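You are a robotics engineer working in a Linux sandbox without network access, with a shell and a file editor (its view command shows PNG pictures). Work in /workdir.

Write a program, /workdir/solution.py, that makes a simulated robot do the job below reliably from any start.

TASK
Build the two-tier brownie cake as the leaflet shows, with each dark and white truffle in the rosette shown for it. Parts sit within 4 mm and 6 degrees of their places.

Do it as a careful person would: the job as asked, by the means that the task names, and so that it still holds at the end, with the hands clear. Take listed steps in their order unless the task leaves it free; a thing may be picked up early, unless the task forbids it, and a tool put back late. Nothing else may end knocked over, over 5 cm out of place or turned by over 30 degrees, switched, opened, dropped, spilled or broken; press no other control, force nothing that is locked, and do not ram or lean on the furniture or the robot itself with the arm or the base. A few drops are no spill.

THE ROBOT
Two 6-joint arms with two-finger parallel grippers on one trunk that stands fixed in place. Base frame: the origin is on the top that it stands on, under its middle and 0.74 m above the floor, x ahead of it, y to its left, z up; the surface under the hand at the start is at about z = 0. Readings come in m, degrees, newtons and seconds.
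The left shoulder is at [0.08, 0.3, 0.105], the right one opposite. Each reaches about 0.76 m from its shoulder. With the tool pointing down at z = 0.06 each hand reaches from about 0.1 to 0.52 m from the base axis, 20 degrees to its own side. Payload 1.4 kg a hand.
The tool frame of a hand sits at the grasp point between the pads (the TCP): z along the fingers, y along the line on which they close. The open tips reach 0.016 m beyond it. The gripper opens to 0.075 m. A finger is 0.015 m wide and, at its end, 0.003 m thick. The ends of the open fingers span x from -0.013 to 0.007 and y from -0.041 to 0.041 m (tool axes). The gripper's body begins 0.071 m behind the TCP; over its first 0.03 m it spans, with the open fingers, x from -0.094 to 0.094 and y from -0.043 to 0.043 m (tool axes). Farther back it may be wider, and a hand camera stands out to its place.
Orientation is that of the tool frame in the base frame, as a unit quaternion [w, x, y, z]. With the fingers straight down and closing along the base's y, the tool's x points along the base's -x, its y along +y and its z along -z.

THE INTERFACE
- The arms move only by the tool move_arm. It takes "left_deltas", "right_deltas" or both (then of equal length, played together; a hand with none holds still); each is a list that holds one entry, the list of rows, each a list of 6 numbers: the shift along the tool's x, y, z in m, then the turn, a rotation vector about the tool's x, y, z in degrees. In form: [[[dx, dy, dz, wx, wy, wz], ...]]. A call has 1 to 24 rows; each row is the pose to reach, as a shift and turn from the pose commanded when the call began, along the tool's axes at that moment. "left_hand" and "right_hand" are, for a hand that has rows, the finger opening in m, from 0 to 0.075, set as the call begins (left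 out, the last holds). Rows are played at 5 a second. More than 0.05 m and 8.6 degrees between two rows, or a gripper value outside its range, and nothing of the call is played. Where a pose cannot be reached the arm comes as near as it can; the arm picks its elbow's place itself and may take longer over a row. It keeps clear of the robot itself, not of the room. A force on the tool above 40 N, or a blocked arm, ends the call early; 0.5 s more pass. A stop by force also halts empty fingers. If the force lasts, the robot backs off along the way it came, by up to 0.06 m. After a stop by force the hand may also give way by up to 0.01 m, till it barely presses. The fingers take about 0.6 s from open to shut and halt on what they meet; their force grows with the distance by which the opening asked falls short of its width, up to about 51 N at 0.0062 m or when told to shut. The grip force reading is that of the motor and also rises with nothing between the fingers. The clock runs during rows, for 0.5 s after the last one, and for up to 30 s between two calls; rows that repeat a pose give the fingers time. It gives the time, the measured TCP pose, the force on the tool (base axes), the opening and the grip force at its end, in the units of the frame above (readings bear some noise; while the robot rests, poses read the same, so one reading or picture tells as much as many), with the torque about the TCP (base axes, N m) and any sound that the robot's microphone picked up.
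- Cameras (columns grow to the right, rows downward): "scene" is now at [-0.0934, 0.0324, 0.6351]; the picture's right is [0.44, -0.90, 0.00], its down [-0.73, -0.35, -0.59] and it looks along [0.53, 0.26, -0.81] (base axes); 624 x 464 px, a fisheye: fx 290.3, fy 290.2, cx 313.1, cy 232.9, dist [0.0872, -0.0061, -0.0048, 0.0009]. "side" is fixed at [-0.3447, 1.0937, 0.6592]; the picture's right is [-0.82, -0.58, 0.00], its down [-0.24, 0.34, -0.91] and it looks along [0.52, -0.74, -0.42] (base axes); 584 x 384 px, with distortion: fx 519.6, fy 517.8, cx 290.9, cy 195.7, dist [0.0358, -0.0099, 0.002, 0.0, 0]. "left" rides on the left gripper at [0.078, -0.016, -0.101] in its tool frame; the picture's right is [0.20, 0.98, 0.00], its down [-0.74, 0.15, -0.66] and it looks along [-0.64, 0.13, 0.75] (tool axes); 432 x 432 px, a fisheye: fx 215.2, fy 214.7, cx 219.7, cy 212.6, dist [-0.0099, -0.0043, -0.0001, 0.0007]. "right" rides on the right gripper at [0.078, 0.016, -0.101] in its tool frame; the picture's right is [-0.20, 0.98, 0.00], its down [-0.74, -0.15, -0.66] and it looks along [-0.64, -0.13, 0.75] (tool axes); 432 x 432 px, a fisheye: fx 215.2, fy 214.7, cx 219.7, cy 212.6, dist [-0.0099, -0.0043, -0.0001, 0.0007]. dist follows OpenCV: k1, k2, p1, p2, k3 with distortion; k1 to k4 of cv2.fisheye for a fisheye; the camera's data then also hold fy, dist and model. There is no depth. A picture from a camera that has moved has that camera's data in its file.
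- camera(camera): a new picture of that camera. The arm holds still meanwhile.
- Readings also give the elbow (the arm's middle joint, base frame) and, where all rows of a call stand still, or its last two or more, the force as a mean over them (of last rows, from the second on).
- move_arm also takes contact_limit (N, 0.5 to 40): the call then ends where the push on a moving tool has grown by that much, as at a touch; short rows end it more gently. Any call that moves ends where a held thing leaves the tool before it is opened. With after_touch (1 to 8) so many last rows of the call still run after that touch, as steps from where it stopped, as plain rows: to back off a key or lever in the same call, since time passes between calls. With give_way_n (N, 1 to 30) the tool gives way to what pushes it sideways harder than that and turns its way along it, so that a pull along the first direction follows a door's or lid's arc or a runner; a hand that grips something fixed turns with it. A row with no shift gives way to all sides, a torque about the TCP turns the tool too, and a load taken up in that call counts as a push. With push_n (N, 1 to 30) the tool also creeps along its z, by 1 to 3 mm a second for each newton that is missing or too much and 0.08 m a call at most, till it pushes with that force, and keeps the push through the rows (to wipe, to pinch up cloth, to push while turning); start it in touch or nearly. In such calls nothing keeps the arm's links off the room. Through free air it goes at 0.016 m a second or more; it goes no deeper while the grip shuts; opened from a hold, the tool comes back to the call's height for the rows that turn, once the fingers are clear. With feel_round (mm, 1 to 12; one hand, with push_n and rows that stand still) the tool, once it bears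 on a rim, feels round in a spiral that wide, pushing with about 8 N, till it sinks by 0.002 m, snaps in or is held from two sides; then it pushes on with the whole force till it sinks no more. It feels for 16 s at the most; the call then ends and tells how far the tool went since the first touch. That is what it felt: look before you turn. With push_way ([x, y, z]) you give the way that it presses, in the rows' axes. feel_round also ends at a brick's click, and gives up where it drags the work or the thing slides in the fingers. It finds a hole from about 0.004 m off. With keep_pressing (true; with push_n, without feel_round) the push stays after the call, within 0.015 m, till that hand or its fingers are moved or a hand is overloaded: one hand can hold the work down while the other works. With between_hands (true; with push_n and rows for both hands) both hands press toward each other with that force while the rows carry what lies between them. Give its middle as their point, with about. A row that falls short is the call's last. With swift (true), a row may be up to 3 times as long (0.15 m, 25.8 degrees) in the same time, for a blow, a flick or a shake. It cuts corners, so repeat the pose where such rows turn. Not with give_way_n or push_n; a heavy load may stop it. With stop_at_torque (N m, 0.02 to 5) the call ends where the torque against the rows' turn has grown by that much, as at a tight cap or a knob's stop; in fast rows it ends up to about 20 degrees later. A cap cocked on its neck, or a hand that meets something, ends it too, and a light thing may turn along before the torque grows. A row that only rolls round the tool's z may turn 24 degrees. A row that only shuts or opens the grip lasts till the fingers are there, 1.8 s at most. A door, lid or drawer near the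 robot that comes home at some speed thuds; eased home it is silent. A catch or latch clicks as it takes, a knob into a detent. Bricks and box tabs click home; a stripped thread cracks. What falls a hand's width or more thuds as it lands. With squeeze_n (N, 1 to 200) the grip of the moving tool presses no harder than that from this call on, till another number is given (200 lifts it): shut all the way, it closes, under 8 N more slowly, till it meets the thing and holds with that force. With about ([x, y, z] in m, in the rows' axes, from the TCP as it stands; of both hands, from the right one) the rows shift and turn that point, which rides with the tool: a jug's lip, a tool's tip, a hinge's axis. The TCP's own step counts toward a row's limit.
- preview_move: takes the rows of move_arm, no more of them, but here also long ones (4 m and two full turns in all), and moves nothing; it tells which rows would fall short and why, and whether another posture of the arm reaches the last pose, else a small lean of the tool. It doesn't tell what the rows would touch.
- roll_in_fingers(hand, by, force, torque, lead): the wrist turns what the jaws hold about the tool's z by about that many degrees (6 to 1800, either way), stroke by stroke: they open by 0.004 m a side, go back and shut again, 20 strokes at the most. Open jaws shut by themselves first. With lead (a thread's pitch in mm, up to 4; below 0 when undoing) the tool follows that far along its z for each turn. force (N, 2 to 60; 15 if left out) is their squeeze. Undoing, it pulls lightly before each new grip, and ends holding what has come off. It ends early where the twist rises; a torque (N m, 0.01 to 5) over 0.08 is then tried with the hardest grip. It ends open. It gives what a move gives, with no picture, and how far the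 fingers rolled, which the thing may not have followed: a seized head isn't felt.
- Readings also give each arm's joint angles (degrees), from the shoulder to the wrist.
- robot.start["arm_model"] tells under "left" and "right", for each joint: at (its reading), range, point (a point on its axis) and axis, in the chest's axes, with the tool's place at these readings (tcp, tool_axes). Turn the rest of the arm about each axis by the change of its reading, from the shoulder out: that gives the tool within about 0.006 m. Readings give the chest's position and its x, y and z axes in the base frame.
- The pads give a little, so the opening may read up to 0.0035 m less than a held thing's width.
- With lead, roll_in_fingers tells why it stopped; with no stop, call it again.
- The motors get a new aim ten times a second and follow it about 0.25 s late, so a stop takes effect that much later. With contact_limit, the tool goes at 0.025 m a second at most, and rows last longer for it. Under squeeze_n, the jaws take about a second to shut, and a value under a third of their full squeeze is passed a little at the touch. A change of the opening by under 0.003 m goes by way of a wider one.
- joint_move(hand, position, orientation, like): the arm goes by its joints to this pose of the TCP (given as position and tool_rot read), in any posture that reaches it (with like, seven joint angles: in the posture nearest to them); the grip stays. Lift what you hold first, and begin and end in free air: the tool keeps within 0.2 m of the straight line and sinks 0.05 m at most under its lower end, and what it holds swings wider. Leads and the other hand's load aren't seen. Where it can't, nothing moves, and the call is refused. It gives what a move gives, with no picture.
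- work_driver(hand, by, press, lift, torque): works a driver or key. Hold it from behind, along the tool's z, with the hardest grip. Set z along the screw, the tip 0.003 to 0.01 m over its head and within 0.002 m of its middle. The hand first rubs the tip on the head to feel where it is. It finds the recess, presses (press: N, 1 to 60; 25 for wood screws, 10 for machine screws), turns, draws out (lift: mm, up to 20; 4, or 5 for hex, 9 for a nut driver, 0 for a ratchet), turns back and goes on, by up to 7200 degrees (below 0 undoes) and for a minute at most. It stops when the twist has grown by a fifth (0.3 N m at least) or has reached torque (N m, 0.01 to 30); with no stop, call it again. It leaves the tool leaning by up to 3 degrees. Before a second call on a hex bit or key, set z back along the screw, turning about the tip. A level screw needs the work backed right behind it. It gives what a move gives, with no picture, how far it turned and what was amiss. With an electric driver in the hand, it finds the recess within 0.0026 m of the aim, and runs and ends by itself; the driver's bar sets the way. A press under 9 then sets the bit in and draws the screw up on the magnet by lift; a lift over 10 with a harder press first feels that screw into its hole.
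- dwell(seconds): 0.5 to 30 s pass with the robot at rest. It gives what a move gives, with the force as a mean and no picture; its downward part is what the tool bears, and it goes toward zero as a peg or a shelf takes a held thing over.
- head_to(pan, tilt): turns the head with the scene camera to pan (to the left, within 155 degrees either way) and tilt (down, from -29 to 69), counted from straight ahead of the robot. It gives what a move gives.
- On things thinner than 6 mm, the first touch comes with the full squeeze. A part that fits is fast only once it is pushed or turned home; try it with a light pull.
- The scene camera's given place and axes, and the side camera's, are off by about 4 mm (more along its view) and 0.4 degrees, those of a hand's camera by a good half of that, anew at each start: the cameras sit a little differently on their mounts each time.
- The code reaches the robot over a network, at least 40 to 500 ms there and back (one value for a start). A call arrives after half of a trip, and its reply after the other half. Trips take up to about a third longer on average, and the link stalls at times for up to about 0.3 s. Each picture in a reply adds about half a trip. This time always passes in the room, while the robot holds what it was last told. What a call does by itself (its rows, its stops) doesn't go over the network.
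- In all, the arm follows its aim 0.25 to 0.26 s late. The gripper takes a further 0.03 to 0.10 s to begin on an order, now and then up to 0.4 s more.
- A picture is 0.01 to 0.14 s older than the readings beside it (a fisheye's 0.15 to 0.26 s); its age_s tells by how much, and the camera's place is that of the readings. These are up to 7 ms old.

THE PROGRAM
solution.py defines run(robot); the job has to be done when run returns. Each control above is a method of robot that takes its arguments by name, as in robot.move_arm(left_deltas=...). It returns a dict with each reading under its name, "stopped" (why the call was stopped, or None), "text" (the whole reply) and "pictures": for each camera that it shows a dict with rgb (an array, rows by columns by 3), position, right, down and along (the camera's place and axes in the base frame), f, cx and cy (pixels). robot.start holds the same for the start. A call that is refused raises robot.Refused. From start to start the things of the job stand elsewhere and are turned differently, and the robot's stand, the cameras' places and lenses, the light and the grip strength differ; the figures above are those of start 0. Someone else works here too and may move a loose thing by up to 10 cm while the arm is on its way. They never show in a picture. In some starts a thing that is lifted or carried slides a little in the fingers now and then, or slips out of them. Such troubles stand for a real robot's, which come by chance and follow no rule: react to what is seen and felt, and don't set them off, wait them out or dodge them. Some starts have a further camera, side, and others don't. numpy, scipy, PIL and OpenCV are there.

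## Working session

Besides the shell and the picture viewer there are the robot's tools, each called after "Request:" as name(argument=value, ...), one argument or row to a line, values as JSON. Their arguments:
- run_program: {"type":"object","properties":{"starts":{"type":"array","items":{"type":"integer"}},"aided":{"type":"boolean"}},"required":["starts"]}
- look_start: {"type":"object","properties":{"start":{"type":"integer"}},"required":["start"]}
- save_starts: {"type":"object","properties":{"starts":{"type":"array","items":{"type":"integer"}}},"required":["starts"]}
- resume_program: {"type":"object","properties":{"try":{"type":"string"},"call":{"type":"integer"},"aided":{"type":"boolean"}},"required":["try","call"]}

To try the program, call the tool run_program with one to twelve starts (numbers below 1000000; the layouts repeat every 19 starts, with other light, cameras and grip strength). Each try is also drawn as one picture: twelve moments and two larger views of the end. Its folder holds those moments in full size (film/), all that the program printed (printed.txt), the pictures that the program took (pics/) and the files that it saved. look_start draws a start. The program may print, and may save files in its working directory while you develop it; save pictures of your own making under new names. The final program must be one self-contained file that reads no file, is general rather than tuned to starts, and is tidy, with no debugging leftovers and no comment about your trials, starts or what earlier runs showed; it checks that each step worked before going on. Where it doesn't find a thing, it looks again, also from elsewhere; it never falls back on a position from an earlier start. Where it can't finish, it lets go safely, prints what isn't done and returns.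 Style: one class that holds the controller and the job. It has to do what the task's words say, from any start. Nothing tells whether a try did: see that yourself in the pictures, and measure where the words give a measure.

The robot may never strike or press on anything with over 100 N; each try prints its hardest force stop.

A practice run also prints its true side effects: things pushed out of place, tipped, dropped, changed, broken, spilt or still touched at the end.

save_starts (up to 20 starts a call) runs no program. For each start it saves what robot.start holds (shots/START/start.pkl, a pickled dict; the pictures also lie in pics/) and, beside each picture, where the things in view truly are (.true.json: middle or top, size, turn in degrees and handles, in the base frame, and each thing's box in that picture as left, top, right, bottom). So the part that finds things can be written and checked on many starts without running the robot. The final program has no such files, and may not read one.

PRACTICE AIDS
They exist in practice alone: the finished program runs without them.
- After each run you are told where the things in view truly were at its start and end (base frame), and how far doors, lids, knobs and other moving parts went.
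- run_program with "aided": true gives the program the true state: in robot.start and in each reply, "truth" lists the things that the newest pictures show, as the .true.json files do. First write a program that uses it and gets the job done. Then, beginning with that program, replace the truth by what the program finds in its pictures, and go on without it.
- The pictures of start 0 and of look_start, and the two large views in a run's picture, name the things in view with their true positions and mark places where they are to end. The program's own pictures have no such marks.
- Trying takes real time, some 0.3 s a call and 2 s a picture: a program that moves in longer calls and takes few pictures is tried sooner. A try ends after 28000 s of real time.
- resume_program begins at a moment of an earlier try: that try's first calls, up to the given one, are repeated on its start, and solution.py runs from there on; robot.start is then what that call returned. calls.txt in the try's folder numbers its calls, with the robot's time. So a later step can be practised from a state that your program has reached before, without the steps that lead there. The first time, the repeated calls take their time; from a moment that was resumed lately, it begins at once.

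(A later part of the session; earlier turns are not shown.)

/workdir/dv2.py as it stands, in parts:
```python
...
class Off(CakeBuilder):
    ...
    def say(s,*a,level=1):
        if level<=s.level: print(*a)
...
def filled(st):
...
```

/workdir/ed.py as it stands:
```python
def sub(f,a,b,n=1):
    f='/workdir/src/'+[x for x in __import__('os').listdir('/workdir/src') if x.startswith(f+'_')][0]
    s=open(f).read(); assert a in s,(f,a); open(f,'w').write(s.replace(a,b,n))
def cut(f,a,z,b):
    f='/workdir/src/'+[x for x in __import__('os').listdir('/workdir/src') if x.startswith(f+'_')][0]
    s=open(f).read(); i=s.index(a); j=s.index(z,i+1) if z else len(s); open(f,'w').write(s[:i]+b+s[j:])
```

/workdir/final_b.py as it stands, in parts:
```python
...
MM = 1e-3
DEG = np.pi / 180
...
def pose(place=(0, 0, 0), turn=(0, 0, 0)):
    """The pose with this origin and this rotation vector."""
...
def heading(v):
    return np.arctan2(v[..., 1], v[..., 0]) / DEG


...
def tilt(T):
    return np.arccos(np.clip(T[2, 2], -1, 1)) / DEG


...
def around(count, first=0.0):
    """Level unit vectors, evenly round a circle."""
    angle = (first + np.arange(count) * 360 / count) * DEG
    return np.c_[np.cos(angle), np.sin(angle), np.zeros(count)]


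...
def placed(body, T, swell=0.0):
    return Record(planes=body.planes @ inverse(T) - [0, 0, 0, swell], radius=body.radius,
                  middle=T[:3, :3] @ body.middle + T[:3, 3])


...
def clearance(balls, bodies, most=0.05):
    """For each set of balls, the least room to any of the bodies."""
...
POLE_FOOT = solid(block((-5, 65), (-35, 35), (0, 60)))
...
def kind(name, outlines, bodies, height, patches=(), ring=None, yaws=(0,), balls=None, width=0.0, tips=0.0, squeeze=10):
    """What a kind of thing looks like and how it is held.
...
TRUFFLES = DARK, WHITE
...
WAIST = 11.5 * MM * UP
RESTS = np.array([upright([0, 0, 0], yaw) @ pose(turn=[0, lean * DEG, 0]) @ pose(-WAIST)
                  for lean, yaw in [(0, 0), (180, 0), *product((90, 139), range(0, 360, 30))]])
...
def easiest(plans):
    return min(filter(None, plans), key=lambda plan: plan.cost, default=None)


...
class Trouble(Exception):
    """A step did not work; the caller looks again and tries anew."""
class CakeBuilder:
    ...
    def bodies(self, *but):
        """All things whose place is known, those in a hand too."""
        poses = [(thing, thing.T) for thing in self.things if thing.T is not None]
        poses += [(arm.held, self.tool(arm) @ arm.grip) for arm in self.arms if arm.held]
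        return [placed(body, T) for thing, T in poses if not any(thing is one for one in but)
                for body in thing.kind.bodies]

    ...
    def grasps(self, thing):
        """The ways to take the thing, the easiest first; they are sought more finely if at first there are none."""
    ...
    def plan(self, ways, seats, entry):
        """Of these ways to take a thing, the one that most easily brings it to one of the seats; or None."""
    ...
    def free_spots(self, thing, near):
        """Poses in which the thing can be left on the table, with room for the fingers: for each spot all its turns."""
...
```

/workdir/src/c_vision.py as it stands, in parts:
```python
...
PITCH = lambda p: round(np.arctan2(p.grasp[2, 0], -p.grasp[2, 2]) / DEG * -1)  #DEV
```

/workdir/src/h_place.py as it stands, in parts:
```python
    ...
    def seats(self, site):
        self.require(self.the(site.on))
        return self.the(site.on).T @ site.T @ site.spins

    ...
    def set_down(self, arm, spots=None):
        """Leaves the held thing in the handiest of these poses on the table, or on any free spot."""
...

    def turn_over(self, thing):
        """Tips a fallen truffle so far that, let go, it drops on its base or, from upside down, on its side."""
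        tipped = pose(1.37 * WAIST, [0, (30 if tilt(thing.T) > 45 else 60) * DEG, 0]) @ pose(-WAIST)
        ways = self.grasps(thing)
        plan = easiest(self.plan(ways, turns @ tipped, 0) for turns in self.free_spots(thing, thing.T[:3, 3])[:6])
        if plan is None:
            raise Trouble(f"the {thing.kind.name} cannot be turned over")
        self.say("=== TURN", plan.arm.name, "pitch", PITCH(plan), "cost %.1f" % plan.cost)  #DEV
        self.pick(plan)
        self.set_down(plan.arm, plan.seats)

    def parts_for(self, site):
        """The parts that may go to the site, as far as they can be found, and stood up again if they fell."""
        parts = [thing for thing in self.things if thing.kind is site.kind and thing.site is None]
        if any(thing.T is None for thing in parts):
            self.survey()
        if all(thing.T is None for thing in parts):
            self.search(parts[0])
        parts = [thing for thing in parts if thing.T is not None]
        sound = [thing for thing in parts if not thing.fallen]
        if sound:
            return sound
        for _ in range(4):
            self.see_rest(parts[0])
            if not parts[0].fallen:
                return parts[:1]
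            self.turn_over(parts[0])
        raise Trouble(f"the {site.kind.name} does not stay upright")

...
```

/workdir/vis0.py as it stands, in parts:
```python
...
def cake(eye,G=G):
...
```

```bash
cd /workdir && cat > p1.py <<'EOF'
from ed import *
cut('h', "    def turn_over(", "    def parts_for(", '''    def turn_over(self, thing):
        """Tips a fallen truffle so far that, let go, it drops on its base or, from upside down, on its side.

        Where it lies too awkwardly for that, it is only moved to a free spot.
        """
        ways, spots = self.grasps(thing), self.free_spots(thing, thing.T[:3, 3])[:6]
        for middle, lean in ((1.37 * WAIST, 30 if tilt(thing.T) > 45 else 60), (WAIST, tilt(thing.T))):
            tipped = pose(middle, [0, lean * DEG, 0]) @ pose(-WAIST)
            if plan := easiest(self.plan(ways, turns @ tipped, 0) for turns in spots):
                self.say("=== TURN to %d" % lean, plan.arm.name, "pitch", PITCH(plan), "cost %.1f" % plan.cost)  #DEV
                self.pick(plan)
                return self.set_down(plan.arm, plan.seats)
        raise Trouble(f"the {thing.kind.name} cannot be turned over")

''')
EOF
python p1.py; nproc; cat > t78.py <<'EOF'
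from dv2 import *
import collections,time
np.set_printoptions(linewidth=220,suppress=True,precision=0)
rng=np.random.default_rng(int(sys.argv[1])); C=collections.Counter(); t0=time.time()
class Got(Exception): pass
while time.time()-t0<200:
    st=int(rng.integers(19)); b=filled(st); b.level=0
    ths=[t for t in b.things if t.kind in TRUFFLES and t.T is not None]; th=ths[0]
    for t in ths[1:4]: t.T=None
    def pick(plan): raise Got(plan)
    b.pick=pick
    for _ in range(4):
        # roll from near the cake until it stops or meets something
        p=b.cake.T[:3,3]+around(1,rng.uniform(0,360))[0]*rng.uniform(.14,.25)+WAIST; d=around(1,rng.uniform(0,360))[0]; B=b.bodies(th); touch=False
        room=lambda p: clearance(np.r_[p,.012][None,None],B+[POLE_FOOT])[0]
        if room(p)<0: continue
        for k in range(int(rng.uniform(0,200))):
            if room(p+d*MM)<0: touch=True; break
            p=p+d*MM
        if p[0]<.03 or p[0]>.7: continue
        th.T=pose(p)@RESTS[rng.integers(2,14)]; th.fallen=True
        try: b.turn_over(th)
        except Got as g: r='turn' if tilt(g.args[0].seats[0])<45 else 'move'; r+=' costly'*int(g.args[0].cost>12)
        except Trouble: r='none'
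        C[r,touch]+=1
        if r=='none': print(st,p*1e3,'dome',round(heading(th.T[:3,2])),'touch',touch,'ways',len(b.grasps(th)),'near',min((t for t in b.things if t.T is not None and t is not th),key=lambda t:clearance(np.r_[p,.012][None,None],[placed(x,t.T) for x in t.kind.bodies])[0]).kind.name,flush=True)
print(C)
EOF
for k in 1 2 3; do OMP_NUM_THREADS=1 python t78.py $k > o$k.txt 2>&1 & done; wait; cat o1.txt o2.txt o3.txt
```

```text
2
15 [149. 188.  12.] dome -60 touch True ways 0 near cake
15 [416.   2.  12.] dome -150 touch False ways 0 near white truffle
15 [140. 247.  12.] dome 180 touch False ways 0 near cake
8 [337. -58.  12.] dome -30 touch True ways 0 near iced top layer
8 [108. 174.  12.] dome -120 touch False ways 0 near leaflet
5 [ 41. 338.  12.] dome 30 touch False ways 0 near leaflet
5 [201. 272.  12.] dome -30 touch True ways 0 near cake
18 [558. -15.  12.] dome 120 touch True ways 0 near leaflet
18 [143. 263.  12.] dome -120 touch False ways 0 near leaflet
18 [411. 152.  12.] dome 150 touch True ways 0 near cake
1 [450. 332.  12.] dome 180 touch False ways 0 near pillar rack
8 [568.  -7.  12.] dome -150 touch True ways 0 near leaflet
8 [146. 327.  12.] dome 0 touch False ways 0 near leaflet
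8 [568.  74.  12.] dome 150 touch True ways 0 near leaflet
8 [566. 197.  12.] dome -90 touch True ways 0 near leaflet
6 [351. 234.  12.] dome 150 touch True ways 0 near pillar rack
14 [161. 338.  12.] dome -60 touch False ways 0 near leaflet
5 [ 36. 197.  12.] dome 150 touch False ways 0 near leaflet
17 [275.   1.  12.] dome 150 touch False ways 0 near cake
17 [553.  10.  12.] dome 120 touch True ways 0 near leaflet
Counter({('turn', False): 24, ('turn', True): 11, ('none', True): 10, ('none', False): 10, ('move', False): 8, ('move', True): 1, ('turn costly', True): 1, ('turn costly', False): 1})
15 [222. 385.  12.] dome 90 touch True ways 0 near tier plate
15 [174. 236.  12.] dome -150 touch True ways 0 near cake
7 [487. 434.  12.] dome -120 touch True ways 0 near pillar rack
9 [227. 124.  12.] dome 180 touch True ways 0 near brownie layer
8 [567. 228.  12.] dome 30 touch True ways 0 near leaflet
15 [512. 167.  12.] dome -90 touch True ways 0 near leaflet
12 [157. 108.  12.] dome 60 touch True ways 0 near cake
9 [ 553. -152.   12.] dome 30 touch True ways 0 near leaflet
11 [520.  43.  12.] dome 0 touch True ways 0 near iced top layer
10 [251. 254.  12.] dome 30 touch True ways 0 near cake
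9 [551.  97.  12.] dome -60 touch True ways 0 near leaflet
9 [ 474. -108.   12.] dome 180 touch True ways 0 near dark truffle
9 [303. 182.  12.] dome -60 touch False ways 0 near brownie layer
2 [165. 254.  12.] dome 60 touch False ways 0 near cake
3 [ 207. -144.   12.] dome 30 touch True ways 0 near white truffle
3 [555.   7.  12.] dome 60 touch True ways 0 near leaflet
18 [216. 245.  12.] dome 120 touch True ways 0 near brownie layer
18 [209.  88.  12.] dome 90 touch True ways 0 near cake
15 [310. 316.  12.] dome -30 touch True ways 0 near tier plate
15 [223. 343.  12.] dome 120 touch False ways 0 near tier plate
7 [382. -63.  12.] dome -150 touch True ways 0 near candle holder
7 [392. -62.  12.] dome -30 touch True ways 0 near candle holder
18 [234. 203.  12.] dome -90 touch True ways 0 near brownie layer
18 [ 268. -158.   12.] dome -60 touch False ways 0 near white truffle
18 [557.  -5.  12.] dome -60 touch True ways 0 near leaflet
Counter({('turn', False): 28, ('none', True): 21, ('move', False): 6, ('turn', True): 4, ('none', False): 4, ('move', True): 1})
15 [213.  43.  12.] dome 150 touch True ways 0 near cake
6 [ 88. -44.  12.] dome 90 touch False ways 0 near leaflet
13 [223.  77.  12.] dome 120 touch True ways 0 near cake
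16 [ 142. -255.   12.] dome -30 touch False ways 0 near dark truffle
16 [529.  78.  12.] dome -60 touch True ways 0 near leaflet
17 [142. -96.  12.] dome -120 touch False ways 0 near coffee sponge layer
7 [249.  85.  12.] dome 150 touch True ways 0 near cake
7 [554.  82.  12.] dome -120 touch True ways 0 near leaflet
1 [556. 285.  12.] dome -60 touch True ways 0 near leaflet
3 [552.  70.  12.] dome -120 touch True ways 0 near leaflet
3 [108. 241.  12.] dome 90 touch False ways 0 near leaflet
10 [ 223. -144.   12.] dome -120 touch False ways 0 near iced top layer
10 [552. 304.  12.] dome -30 touch False ways 0 near leaflet
9 [278. 111.  12.] dome 0 touch True ways 0 near brownie layer
1 [ 100. -165.   12.] dome 150 touch False ways 0 near leaflet
1 [ 94. 259.  12.] dome 60 touch False ways 0 near leaflet
Counter({('turn', False): 22, ('none', True): 8, ('none', False): 8, ('move', False): 8, ('turn', True): 5, ('turn costly', True): 2, ('move', True): 2, ('turn costly', False): 2})
```

```bash
cd /workdir && ls && wc -l src/* && cat mk.sh final.sh && cat x12.py && cat dev_base.py | head -80
```

```text
F.pkl
O.pkl
an1.py
an2.py
an3.py
an4.py
base.py
cam.py
chk.py
dev_base.py
dev_fix.py
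dev_truth.py
dv.py
dv2.py
e1.py
e2.py
e3.py
ed.py
f1.py
f2.py
f3.py
fake.py
final.sh
final_a.py
final_b.py
kin.py
kin_body.py
mk.sh
o1.txt
o2.txt
o3.txt
p1.py
p2.py
pics
pn0.pkl
pn1.pkl
runs
sd
shots
sol_run23.py
solution.py
src
src_v1
src_v2
src_v3
src_v4
src_v5
src_v6
src_v7
src_v8
start0
t1.py
t10.py
t11.py
t12.py
t13.py
t14.py
t15.py
t16.py
t17.py
t18.py
t19.py
t2.py
t20.py
t21.py
t22.py
t23.py
t24.py
t25.py
t26.py
t27.py
t28.py
t29.py
t3.py
t30.py
t31.py
t32.py
t33.py
t34.py
t35.py
t36.py
t37.py
t38.py
t39.py
t4.py
t40.py
t41.py
t42.py
t43.py
t44.py
t45.py
t46.py
t47.py
t48.py
t49.py
t5.py
t50.py
t51.py
t52.py
t53.py
t54.py
t55.py
t56.py
t57.py
t58.py
t59.py
t6.py
t60.py
t61.py
t62.py
t63.py
t64.py
t65.py
t66.py
t67.py
t68.py
t69.py
t7.py
t70.py
t71.py
t72.py
t73.py
t74.py
t75.py
t76.py
t77.py
t78.py
t8.py
t9.py
tl.py
v
vis0.py
vm.py
x1.py
x10.py
x11.py
x12.py
x2.py
x3.py
x4.py
x5.py
x6.py
x7.py
x8.py
x9.py
  312 src/a_geom.py
  127 src/b_kinds.py
  275 src/c_vision.py
   45 src/d_grip.py
  291 src/e_motion.py
  220 src/f_look.py
  205 src/g_handle.py
  284 src/h_place.py
 1759 total
#!/bin/bash
cd /workdir; cat src/[a-z]_*.py "$@" > solution.py; python -c "import ast;ast.parse(open('/workdir/solution.py').read())"
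#!/bin/bash
cd /workdir; { cat src/[a-z]_*.py | grep -v '#DEV$'; printf '\n\ndef run(robot):\n    CakeBuilder(robot).build()\n'; } | cat -s | python -c "
import sys,re
s=sys.stdin.read()
s=re.sub(r'\n\n(?=(def |class |# -{20}))','\n\n\n',s)
s=re.sub(r'(# -{20,}[^\n]*\n(?:#[^\n]*\n)*)\n\n','\\\\1\n',s)
s=re.sub(r'(\n    (?:return|raise) [^\n]*\n|\n {8}[^\n]*\n)\n(?=[A-Z_]+(, [A-Z_]+)* = |# [A-Z])','\\\\1\n\n',s)
open('solution.py','w').write(s)"
python -c "import ast;ast.parse(open('/workdir/solution.py').read())"
MODEL = {'left': {'at': [0.49, 25.1, 0.0, 75.33, 80.49, 89.25, 0.69], 'range': [[-148.0, 173.0], [-88.0, 118.0], [0.0, 0.0], [2.0, 175.0], [-88.0, 88.0], [2.0, 178.0], [-118.0, 118.0]], 'point': [[0.06, 0.3, -0.0409], [0.08, 0.2998, 0.0], [0.08, 0.2998, 0.0], [0.192, 0.2988, 0.2391], [0.4438, 0.2967, 0.2537], [0.4821, 0.2964, 0.1791], [0.442, 0.2963, 0.1444]], 'axis': [[0.0, 0.0, -1.0], [0.0086, 1.0, 0.0], [0.0, 0.0, 0.0], [0.0086, 1.0, 0.0], [0.0086, 1.0, 0.0], [0.9998, -0.0086, -0.0162], [0.0163, 0.0129, 0.9998]], 'slides': [False, False, False, False, False, False, False], 'tcp': [0.3959, 0.2944, 0.0142], 'tool_axes': [[-0.9999, -0.0035, 0.0163], [-0.0037, 0.9999, -0.0128], [-0.0163, -0.0129, -0.9998]]}, 'right': {'at': [0.56, 25.9, 0.0, 73.58, 81.78, 89.42, 0.81], 'range': [[-148.0, 173.0], [-88.0, 118.0], [0.0, 0.0], [2.0, 175.0], [-88.0, 88.0], [2.0, 178.0], [-118.0, 118.0]], 'point': [[0.06, -0.3, -0.0409], [0.08, -0.2998, 0.0], [0.08, -0.2998, 0.0], [0.1953, -0.2987, 0.2375], [0.4468, -0.2962, 0.2563], [0.4847, -0.2959, 0.1815], [0.4444, -0.2959, 0.1471]], 'axis': [[0.0, 0.0, 1.0], [-0.0097, 1.0, 0.0], [0.0, 0.0, 0.0], [-0.0097, 1.0, 0.0], [-0.0097, 1.0, 0.0], [-0.9997, -0.0097, 0.022], [-0.0221, 0.0099, -0.9997]], 'slides': [False, False, False, False,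 False, False, False], 'tcp': [0.3975, -0.2944, 0.0171], 'tool_axes': [[-0.9997, 0.0045, 0.0222], [0.0047, 0.9999, 0.0098], [-0.0221, 0.0099, -0.9997]]}}
CHEST = [0.0002, -0.0001, 0.1049]
def run(robot):
    print(sorted(robot.start))
    robot.start.setdefault('arm_model', MODEL); robot.start.setdefault('chest position', CHEST)
    b = Dev(robot); t = time.process_time()
    for site in STEPS[:7]:
        th = next(x for x in b.things if x.kind is site.kind and x.site is None); th.base, th.local, th.site = b.cake, site.T, site
    [x for x in b.things if x.kind is WHITE][-1].fallen = True
    del STEPS[8:]
    try: b.build()
    except Exception: b.say('CRASH', traceback.format_exc()[-1200:])
    b.say('cpu', round(time.process_time() - t)); pickle.dump(LOG, open('log.pkl', 'wb')); open('said.txt', 'w').write('\n'.join(SAID) + '\n')
    print(SAID[-1], 'troubles', sum('TROUBLE' in s for s in SAID), 'crash' * any('CRASH' in s for s in SAID))


# ================================================================== DEV
import pickle, time, traceback
np.set_printoptions(linewidth=200, suppress=True, precision=1)
NAMES = {'glazed brownie cake': CAKE, 'cake pillar': PILLAR, 'tier plate': PLATE, 'brownie layer': BROWNIE, 'coffee sponge layer': COFFEE,
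         'iced top layer': ICED, 'pink candle': CANDLE, 'chocolate plaque': PLAQUE, 'dark truffle': DARK, 'white truffle': WHITE}
LOG = []; SAID = []
_match = match
def match(view, sort, guess, doubt, bodies, moves=None, pivot=None, margin=1.5 * MM):
    r = _match(view, sort, guess, doubt, bodies, moves, pivot, margin)
    LOG.append(('match', dict(views=[(view.id, view.T.copy(), view.bodies)], kind=sort.name, guess=guess, doubt=doubt, bodies=[(b.planes.astype('f4'), b.middle, b.radius) for b in bodies if np.linalg.norm(b.middle - guess[:3, 3]) < .15 + b.radius],
                              reach=moves is not None, pivot=pivot, margin=margin, T=r.T.copy(), score=r.score, share=r.share)))
    return r
class Dev(CakeBuilder):
    calls = 0; clock = 0; truth = []
    def call(self, control, **k):
        self.calls += 1; r = super().call(control, **k); self.clock = r.get('time_s', self.clock)
        if 'truth' in r: self.truth = r['truth']
        if r.get('stopped') or 'thud' in r['text'] or 'click' in r['text']: self.say('NOTE', r.get('stopped'), [l for l in r['text'].split('\n') if 'thud' in l or 'click' in l])
        LOG.append(('call', dict(n=self.calls, control=control, args=k, reply={a: b for a, b in r.items() if a not in ('pictures', 'text')},
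                                 arms=[dict(q=a.q.copy(), aim=a.aim.copy(), tool=self.tool(a), errors=a.errors.copy(), grip=a.grip, held=a.held and a.held.kind.name) for a in self.arms])))
        return r
    def look(self, arm=None, **k):
        v = super().look(arm, **k); v.id = self.calls
        LOG.append(('view', dict(id=v.id, rgb=v.rgb, blind=np.packbits(v.blind), T=v.T.copy(), focus=v.focus, centre=v.centre, bend=v.bend, arm=arm and arm.name, source=v.source,
                                 tool=getattr(v, 'tool', None), width=arm and arm.width, truth=self.truth, mount=arm and arm.mount, grey=self.greys[arm.name if arm else 'scene'],
                                 things=[(t.kind.name, t.T, None if t.base is None else t.base.kind.name, getattr(t, 'local', None), t.site is not None) for t in self.things])))
        return v
    def say(self, *a, level=1):
        SAID.append('%d[%d %.0fs] ' % (level, self.calls, self.clock) + ' '.join(map(str, a)))
    def tell(self, what, thing, T):
        f = getattr(self, 'last', None)
        if f: self.say(what, thing.kind.name, None if T is None or thing.T is None else gap(T, thing.T) * ([1e3] * 3 + [57] * 3), 's%.2f h%.2f chi %.0f%s' % (f.score, f.share, getattr(f, 'surprise', -1), ' MOVED' * getattr(f, 'moved', 0)), level=2 if T is not None else 1)
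    def versus(self, sort, T):
        c = T[:3, 3] + T[:3, 2] * sort.height / 2; C = [t for t in self.truth if NAMES.get(t['name']) is sort]
        if not C: return ''
        t = min(C, key=lambda t: np.linalg.norm(c - t['centre'])); return 'TRUE %s tilt %s yaw %s' % (((t['centre'] - c) * 1e3).round(0), t['tilt'], t['yaw'])
def run(robot):
    b = Dev(robot); t = time.process_time()
    try: b.build()
    except Exception: b.say('CRASH', traceback.format_exc()[-1200:])
    b.say('cpu', round(time.process_time() - t)); pickle.dump(LOG, open('log.pkl', 'wb')); open('said.txt', 'w').write('\n'.join(SAID) + '\n')
    print(SAID[-1], 'troubles', sum('TROUBLE' in s for s in SAID), 'crash' * any('CRASH' in s for s in SAID))
```

```bash
cd /workdir && cat src/e_motion.py src/d_grip.py
```

```text
# ------------------------------------------------------------------ the controller and the job

class Trouble(Exception):
    """A step did not work; the caller looks again and tries anew."""


class CakeBuilder:
    def __init__(self, robot):
        self.robot = robot
        self.random = np.random.default_rng(0)
        self.arms = [make_arm(name, robot.start) for name in ("left", "right")]
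        self.note(robot.start)
        self.scene_errors = np.zeros(6)
        self.things = [Record(kind=sort, base=None) for sort in LOOSE]
        self.things += [Record(kind=sort, base=self.the(on), local=local, home=(self.the(on), local))
                        for sort, on, local in STORED]
        self.cake = self.the(CAKE)
        doubts = [ARM_DOUBT, ARM_DOUBT, spread(5, 0.45)] + [LOST] * len(self.things)
        self.doubt = np.diag(np.concatenate(doubts) ** 2)
        slots = np.split(np.arange(len(self.doubt)), np.cumsum([len(part) for part in doubts]))
        self.arms[0].slots, self.arms[1].slots, self.scene_slots = slots[:3]
        for thing, own in zip(self.things, slots[3:]):
            vars(thing).update(slots=own, T=None, last=None, site=None, failed=[], fallen=False)
        self.greys = {}
        self.unchecked = None       # a part that may be in its place but has not been seen there

    # -------------------------------------------------------------- where the things are

    def the(self, sort):
        return next(thing for thing in self.things if thing.kind is sort)

    def is_held(self, thing):
        return any(thing is arm.held for arm in self.arms)

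    def missing(self):
        return [thing for thing in self.things if thing.T is None and thing.base is None and not self.is_held(thing)]

    def put(self, thing, T, base=None):
        """Notes a thing's new pose, on the table or on a base that it then moves with; None if it is not known."""
        thing.last = thing.last if thing.T is None else thing.T[:3, 3]
        thing.T, thing.base, thing.site = T, base, None
        thing.local = None if base is None else inverse(base.T) @ T
        self.doubt[thing.slots] = self.doubt[:, thing.slots] = 0
        self.doubt[thing.slots, thing.slots] = LOST ** 2
        self.settle()

    def settle(self):
        for thing in self.things:
            if thing.base is not None:
                thing.T = None if thing.base.T is None else thing.base.T @ thing.local

    def bodies(self, *but):
        """All things whose place is known, those in a hand too."""
        poses = [(thing, thing.T) for thing in self.things if thing.T is not None]
        poses += [(arm.held, self.tool(arm) @ arm.grip) for arm in self.arms if arm.held]
        return [placed(body, T) for thing, T in poses if not any(thing is one for one in but)
                for body in thing.kind.bodies]

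    def around_it(self, thing):
        """The bodies that may hide a thing, apart from its own screens."""
        return self.bodies(thing, *[part for part in self.things if part.base is thing and thing.kind in FIXTURES])

    # -------------------------------------------------------------- readings

    def call(self, control, **arguments):
        try:
            reply = getattr(self.robot, control)(**arguments)
        except self.robot.Refused as refusal:
            raise Trouble(f"{control} was refused: {refusal}") from None
        self.note(reply)
        return reply

    def note(self, reply):
        """Takes the motors' angles from the joint readings, refined by the tool's pose; both are rounded."""
        for arm in self.arms:
            if f"{arm.name}_position" in reply:
                turn = Rotation.from_quat(np.roll(reply[f"{arm.name}_tool_rot"], -1)).as_rotvec()
                arm.reading = pose(reply[f"{arm.name}_position"], turn)
                arm.angles = list(reply[f"{arm.name}_joint angles"])
                arm.width, arm.force = reply[f"{arm.name}_grip_width"], reply[f"{arm.name}_grip_force"]
                angles, grain = np.array(arm.angles)[JOINTS], spread(0.05, 0.035)
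                effect, miss = levers(arm, angles) / grain, gap(arm.reading, read_tool(arm, angles)) / grain
                self.locate(arm, angles + np.linalg.solve(effect @ effect.T + np.eye(6) / 0.04 ** 2, effect @ miss))

    def locate(self, arm, motors):
        """The links follow the motors only once the play between them is taken up."""
        arm.motors = motors
        arm.aim = arm.aim if arm.synced else motors
        arm.q = arm.q.clip(motors - PLAY, motors + PLAY)

    def tool(self, arm):
        return true_tool(arm, arm.q)

    def other(self, arm):
        return self.arms[arm is self.arms[0]]

    # -------------------------------------------------------------- moving

    def sync(self, arm):
        """Rows count from the pose last commanded; a move by joints makes that pose known."""
        aim = arm.motors
        T = read_tool(arm, aim)
        self.call("joint_move", hand=arm.name, position=T[:3, 3].tolist(), like=arm.angles,
                  orientation=np.roll(Rotation.from_matrix(T[:3, :3]).as_quat(), 1).tolist())
        arm.aim, arm.synced = aim, True

    def play(self, arm, aims, opening=None, **options):
        """Sends the motors through these aims, one row each, or more where a step is long."""
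        if opening is not None:
            arm.opening = float(np.clip(opening, 0, OPEN))
            options[f"{arm.name}_hand"] = arm.opening
        aims = np.vstack([arm.aim, aims])
        poses = read_tool(arm, aims)
        steps = gap(poses[1:], poses[:-1])
        counts = 1 + (np.linalg.norm(steps.reshape(-1, 2, 3), axis=2) / [0.046, 0.14]).max(1)
        aims = np.vstack([np.linspace(a, b, int(n) + 1)[1:] for a, b, n in zip(aims, aims[1:], counts)])
        for first in range(0, len(aims), 24):
            part = aims[first:first + 24]
            rows = gap(inverse(read_tool(arm, arm.aim)) @ read_tool(arm, part), np.eye(4)) / ([1] * 3 + [DEG] * 3)
            for aim in part:
                arm.aim, arm.q = aim, arm.q.clip(aim - 2 * FRICTION - PLAY, aim + 2 * FRICTION + PLAY)
            reply = self.call("move_arm", **{f"{arm.name}_deltas": [rows.tolist()]}, **options)
            short = " ".join(str(reply[key]) for key in reply if "out of reach" in key)
            refused = re.findall(r"row (\d+): the arm would meet the robot's body", short)
            arm.refused += [part[int(row) - 1] for row in refused]
            if reply["stopped"] or short:
                arm.aim, arm.synced = arm.motors, False
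                raise Trouble(f"the {arm.name} arm stopped: {reply['stopped'] or short}")

    def drive(self, arm, path, rest=3, free=True, **options):
        """Follows the postures, aiming each joint ahead by as much as its friction has lately held it back.

        Only a move that is free of any touch, and comes to rest, tells about the friction.
        """
        if not arm.synced:
            self.sync(arm)
        last, aims = arm.q, [arm.aim]
        for q in path:
            moving = np.abs(q - last) > 0.05
            arm.way, last = np.where(moving, np.sign(q - last), arm.way), np.where(moving, q, last)
            aims.append(np.where(moving, last + arm.sag + arm.way * (arm.friction + PLAY), aims[-1]))
        self.play(arm, aims[1:] + aims[-1:] * rest, **options)
        if rest and free:
            lag = (arm.aim - arm.motors - arm.sag - arm.way * arm.friction).clip(-0.3, 0.3) * (aims[-1] != aims[0])
            arm.sag = (arm.sag + 0.35 * lag).clip(-0.5, 0.5)
            arm.friction = (arm.friction + 0.2 * lag * arm.way).clip(0.6 * FRICTION, 1.5 * FRICTION)

    def slide(self, arm, goal, step=0.012, **options):
        """Moves the tool straight to the goal."""
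        start = self.tool(arm)
        way = gap(goal, start)
        count = int(max(np.linalg.norm(way[:3]) / step, np.linalg.norm(way[3:]) / (4 * DEG))) + 1
        parts = np.linspace(0, 1, count + 1)[1:, None]
        poses = pose(start[:3, 3] + parts * way[:3], parts * way[3:]) @ pose(-start[:3, 3]) @ start
        path, _ = solve(arm, poses, arm.q)
        if leeway(arm, path).min() < min(-1.5, leeway(arm, arm.q) - 0.5):
            raise Trouble(f"the {arm.name} arm cannot reach there")
        self.drive(arm, path, **options)

    def creep(self, arm, goal, **options):
        """Slides to a goal nearby, and again while the tool comes to rest off it."""
        for _ in range(3):
            self.slide(arm, goal, step=0.004, **options)
            if np.abs(gap(self.tool(arm), goal)[:3]).max() < 1.2 * MM:
                break

    def line_up(self, arm, goal, point, turn_deg, height):
        """Creeps on, that high over the goal, until lowering the shoulder alone takes this point of the tool there.

        A joint that starts jerks, the more so if it has to turn back; so as few of them move as will do.
        """
        grain = spread(0.4, [1.5, 1.5, turn_deg])
        choices = np.array([(a, 1, *b) for a, *b in product((0, 1), repeat=5)])
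        for _ in range(6):
            T, effect = self.tool(arm), levers(arm, arm.q, point) / grain
            miss = np.r_[(carry(goal, point[None]) - carry(T, point[None]))[0], gap(goal, T)[3:]] / grain
            steps = miss @ np.linalg.pinv(effect * choices[..., None])
            jerks = np.where(steps * arm.way > 0, 0.06, 0.09 + PLAY / 4) * choices * [1, 0, 1, 1, 1, 1]
            best = (((miss - steps @ effect) ** 2).sum(1) + jerks ** 2 @ (effect ** 2).sum(1)).argmin()
            self.say("  lu", (miss - miss[2] / effect[1, 2] * effect[1]) * grain * ([1e3] * 3 + [57] * 3), "h %.1f" % (-miss[2] * .4), steps[best], level=3)  #DEV
            if best == 0 or np.linalg.norm(miss - steps[0] @ effect) < 1.5:
                break
            step = steps[best]
            step[1] += height / grain[2] / effect[1, 2]
            step[1] *= abs(step[1]) > 0.25
            self.drive(arm, [arm.q + step])

    def sink(self, arm, point, z):
        """Lowers this point of the tool to the height z by the shoulder alone, which does not stray sideways."""
        drop = z - carry(self.tool(arm), point[None])[0, 2]
        step = np.eye(6)[1] * drop / levers(arm, arm.q, point)[1, 2]
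        self.drive(arm, np.linspace(arm.q, arm.q + step, int(abs(drop) / 0.003) + 2)[1:], free=False)

    def set_fingers(self, arm, opening, rows=3, **options):
        """Opens or shuts the fingers with the motors at ease, so that the hand does not spring, and waits for them."""
        if not arm.synced:
            self.sync(arm)
        for count in (rows, 2, 2, 2):
            self.play(arm, [arm.motors + arm.sag] * count, opening, **options)
            if arm.force > 3 if opening == 0 else abs(arm.width - arm.opening) < 2 * MM:
                break

    # -------------------------------------------------------------- finding a way

    def room(self, arm, q, opening, load=None, but=(), later=False):
        """The least room round the arm in each of the postures q; later, the other arm will be parked."""
        balls = arm_balls(arm, q, opening, load)
        pole = np.minimum(to_line(balls[..., :3], *POLE[:2]) - 0.025, to_line(balls[..., :3], *POLE[1:]) - 0.06)
        room = np.minimum(clearance(balls, self.bodies(arm.held, *but) + [POLE_FOOT]),
                          (np.minimum(balls[..., 2], pole) - balls[..., 3])[..., 2:].min(-1))
        mate = arm_balls(self.other(arm), PARKED if later else self.other(arm).q, OPEN)
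        mate, own = mate[mate[:, 3] > 0.012], balls[..., np.r_[:PALM, PALM:balls.shape[-2]:3], :]
        apart = (cdist(own[..., :3].reshape(-1, 3), mate[:, :3]) - mate[:, 3]).min(1)
        apart = apart.reshape(own.shape[:-1]) - own[..., 3]
        return np.min([room, 1.5 * (self_room(arm, q) - 6 * MM), apart.min(-1) - (0.04 if later else 0.025)], 0)

    def load(self, sort, grip):
        return np.c_[carry(grip, sort.balls[:, :3]), sort.balls[:, 3]]

    def room_now(self, arm, q):
        """The same with the fingers and their load as they are."""
        return self.room(arm, q, arm.width, self.load(arm.held.kind, arm.grip) if arm.held else None)

    def travel(self, arm, goal, opening=None):
        """Takes the arm to the posture goal along the shortest clear way found; the fingers widen only there."""
        load = self.load(arm.held.kind, arm.grip) if arm.held else None
        wider = opening is not None and opening > arm.opening
        weights = np.array([1, 1.2, 1, 0.7, 0.6, 0.5])
        floor = 0.1 if self.missing() else 0.05

        def rooms(path):
            """The room to all that is known, and the height over whatever may stand on the table unknown."""
            balls = arm_balls(arm, path, arm.width, load)[:, WRIST:]
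            return np.array([self.room_now(arm, path), (balls[..., 2] - balls[..., 3]).min(1) - floor])

        ends = rooms(np.array([arm.q, goal]))
        if ends[0, 1] < 0:
            raise Trouble(f"there is no room for the {arm.name} arm where it is to go")

        def trace(corners, step):
            run = np.r_[0, np.cumsum(np.linalg.norm(np.diff(corners, axis=0) * weights, axis=1) + 1e-6)]
            at = run[-1] * step(run[-1])
            return np.stack([np.interp(at, run, column) for column in corners.T], 1), at

        def eased(length):
            return (1 - np.cos(np.linspace(0, np.pi, int(length / 3.2) + 3)[1:])) / 2

        def is_clear(corners, margin):
            for spacing in (8, 1.5):
                path, at = trace(corners, lambda length: np.linspace(0, 1, int(length / spacing) + 2))
                needed = np.minimum(ends[:, :1] + at * 0.8 * MM, ends[:, 1:] + (at[-1] - at) * 0.8 * MM)
                if (rooms(path) < needed.clip(None, margin) - 1.5 * MM).any():
                    return False
            return True

        raises = np.array([[0, -a, a * k, -a * m, 0, 0] for a in (6, 13, 22, 34) for k, m in ((0, 0), (0.7, 0.3))]
                          + [[0] * 6])
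        plain = [np.array([arm.q, arm.q + a, goal + b, goal]) for a, b in product(raises, raises)]
        odd = [np.array([arm.q, arm.q + a, (arm.q + goal) / 2 + c, goal + b, goal]) for a, b, c in zip(
            self.random.choice(raises, 150), self.random.choice(raises, 150),
            self.random.normal([0, -25, 10, -15, 0, 0], [25, 15, 20, 20, 10, 20], (150, 6)))]
        for margin, ways in ((0.025, plain), (0.025, odd), (0.012, plain + odd)):
            ways = [way for way in ways if leeway(arm, way).min() >= min(0, leeway(arm, way[[0, -1]]).min())]
            for way in sorted(ways, key=lambda way: np.linalg.norm(np.diff(way, axis=0) * weights, axis=1).sum()):
                if is_clear(way, margin):
                    self.drive(arm, trace(way, eased)[0], opening=None if wider else opening)
                    if wider:
                        self.play(arm, [arm.aim] * 2, opening)
                    return
        raise Trouble(f"no clear way for the {arm.name} arm")

    def park(self, arm, swing=0):
        """Folds the arm away, raised or swung outward if something tall stands under it."""
        goals = PARKED + [[swing + out, 0, -rise, rise, 0, 0] for out in (0, -25, -50) for rise in (0, 15, 30)]
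        goal = goals[self.room_now(arm, goals).clip(None, 0.04).argmax()]
        if np.abs(arm.q - goal).max() > 4:
            self.travel(arm, goal)

    def rise(self, arm, height):
        """Raises the tool straight up or, where that is out of reach, by the shoulder."""
        goal = lifted(self.tool(arm), height)
        if solve(arm, goal, arm.q)[1]:
            self.slide(arm, goal, free=False)
        else:
            self.sink(arm, np.zeros(3), goal[2, 3])

    def go(self, arm, q, opening=None):
        self.park(self.other(arm))
        self.travel(arm, q, opening)


# ------------------------------------------------------------------ grips

APPROACH = 0.025        # a carried thing comes to rest this far above what it goes into
LETTING_GO = 0.014      # and the fingers open this much wider than it
SEATED = 0.0045         # it is in if it comes to rest no higher than this over its seat
END_ON = 0.0013         # seen from its end, the plaque seems this much farther off than it is
SHADED_TOP = post(12, 78, 110)      # of a held pillar; in the hand's shadow its edge is not to be trusted
AWKWARD = 9.0           # a move that costs more is rather made in two


def easiest(plans):
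    return min(filter(None, plans), key=lambda plan: plan.cost, default=None)


def gape(thing):
    """How far the fingers open to go round a thing; on the cake there is less room."""
    return min(thing.kind.width + (LETTING_GO if thing.T[2, 3] > CAKE_TOP / 2 else 0.022), OPEN)


def hover(sort):
    """How far above its grasp the hand is clear of a thing."""
    return max(sort.height - sort.tips + 0.026, 0.045)


def holds(arm, sort):
    """Whether the shut fingers stand far enough apart to have a thing of this kind between them."""
    return arm.width > max(sort.width - 5 * MM, sort.width / 2)


def waist(T):
    """Where the middle of a truffle comes to rest, however it lies."""
    return pose(carry(T, WAIST[None])[0] * [1, 1, 0] + WAIST)


def centred(grip, sort):
    """The pose in the tool's frame that a thing takes as the flat fingers close on it."""
    if sort is PLAQUE:
        turn = np.cross(grip[:3, 1], [0, np.sign(grip[1, 1]), 0])
    else:
        turn = np.cross(grip[:3, 2], unit(grip[:3, 2] * [1, 0, 1]))
    grip = pose(turn=turn) @ grip
    grip[1, 3] = 0
    return grip
```

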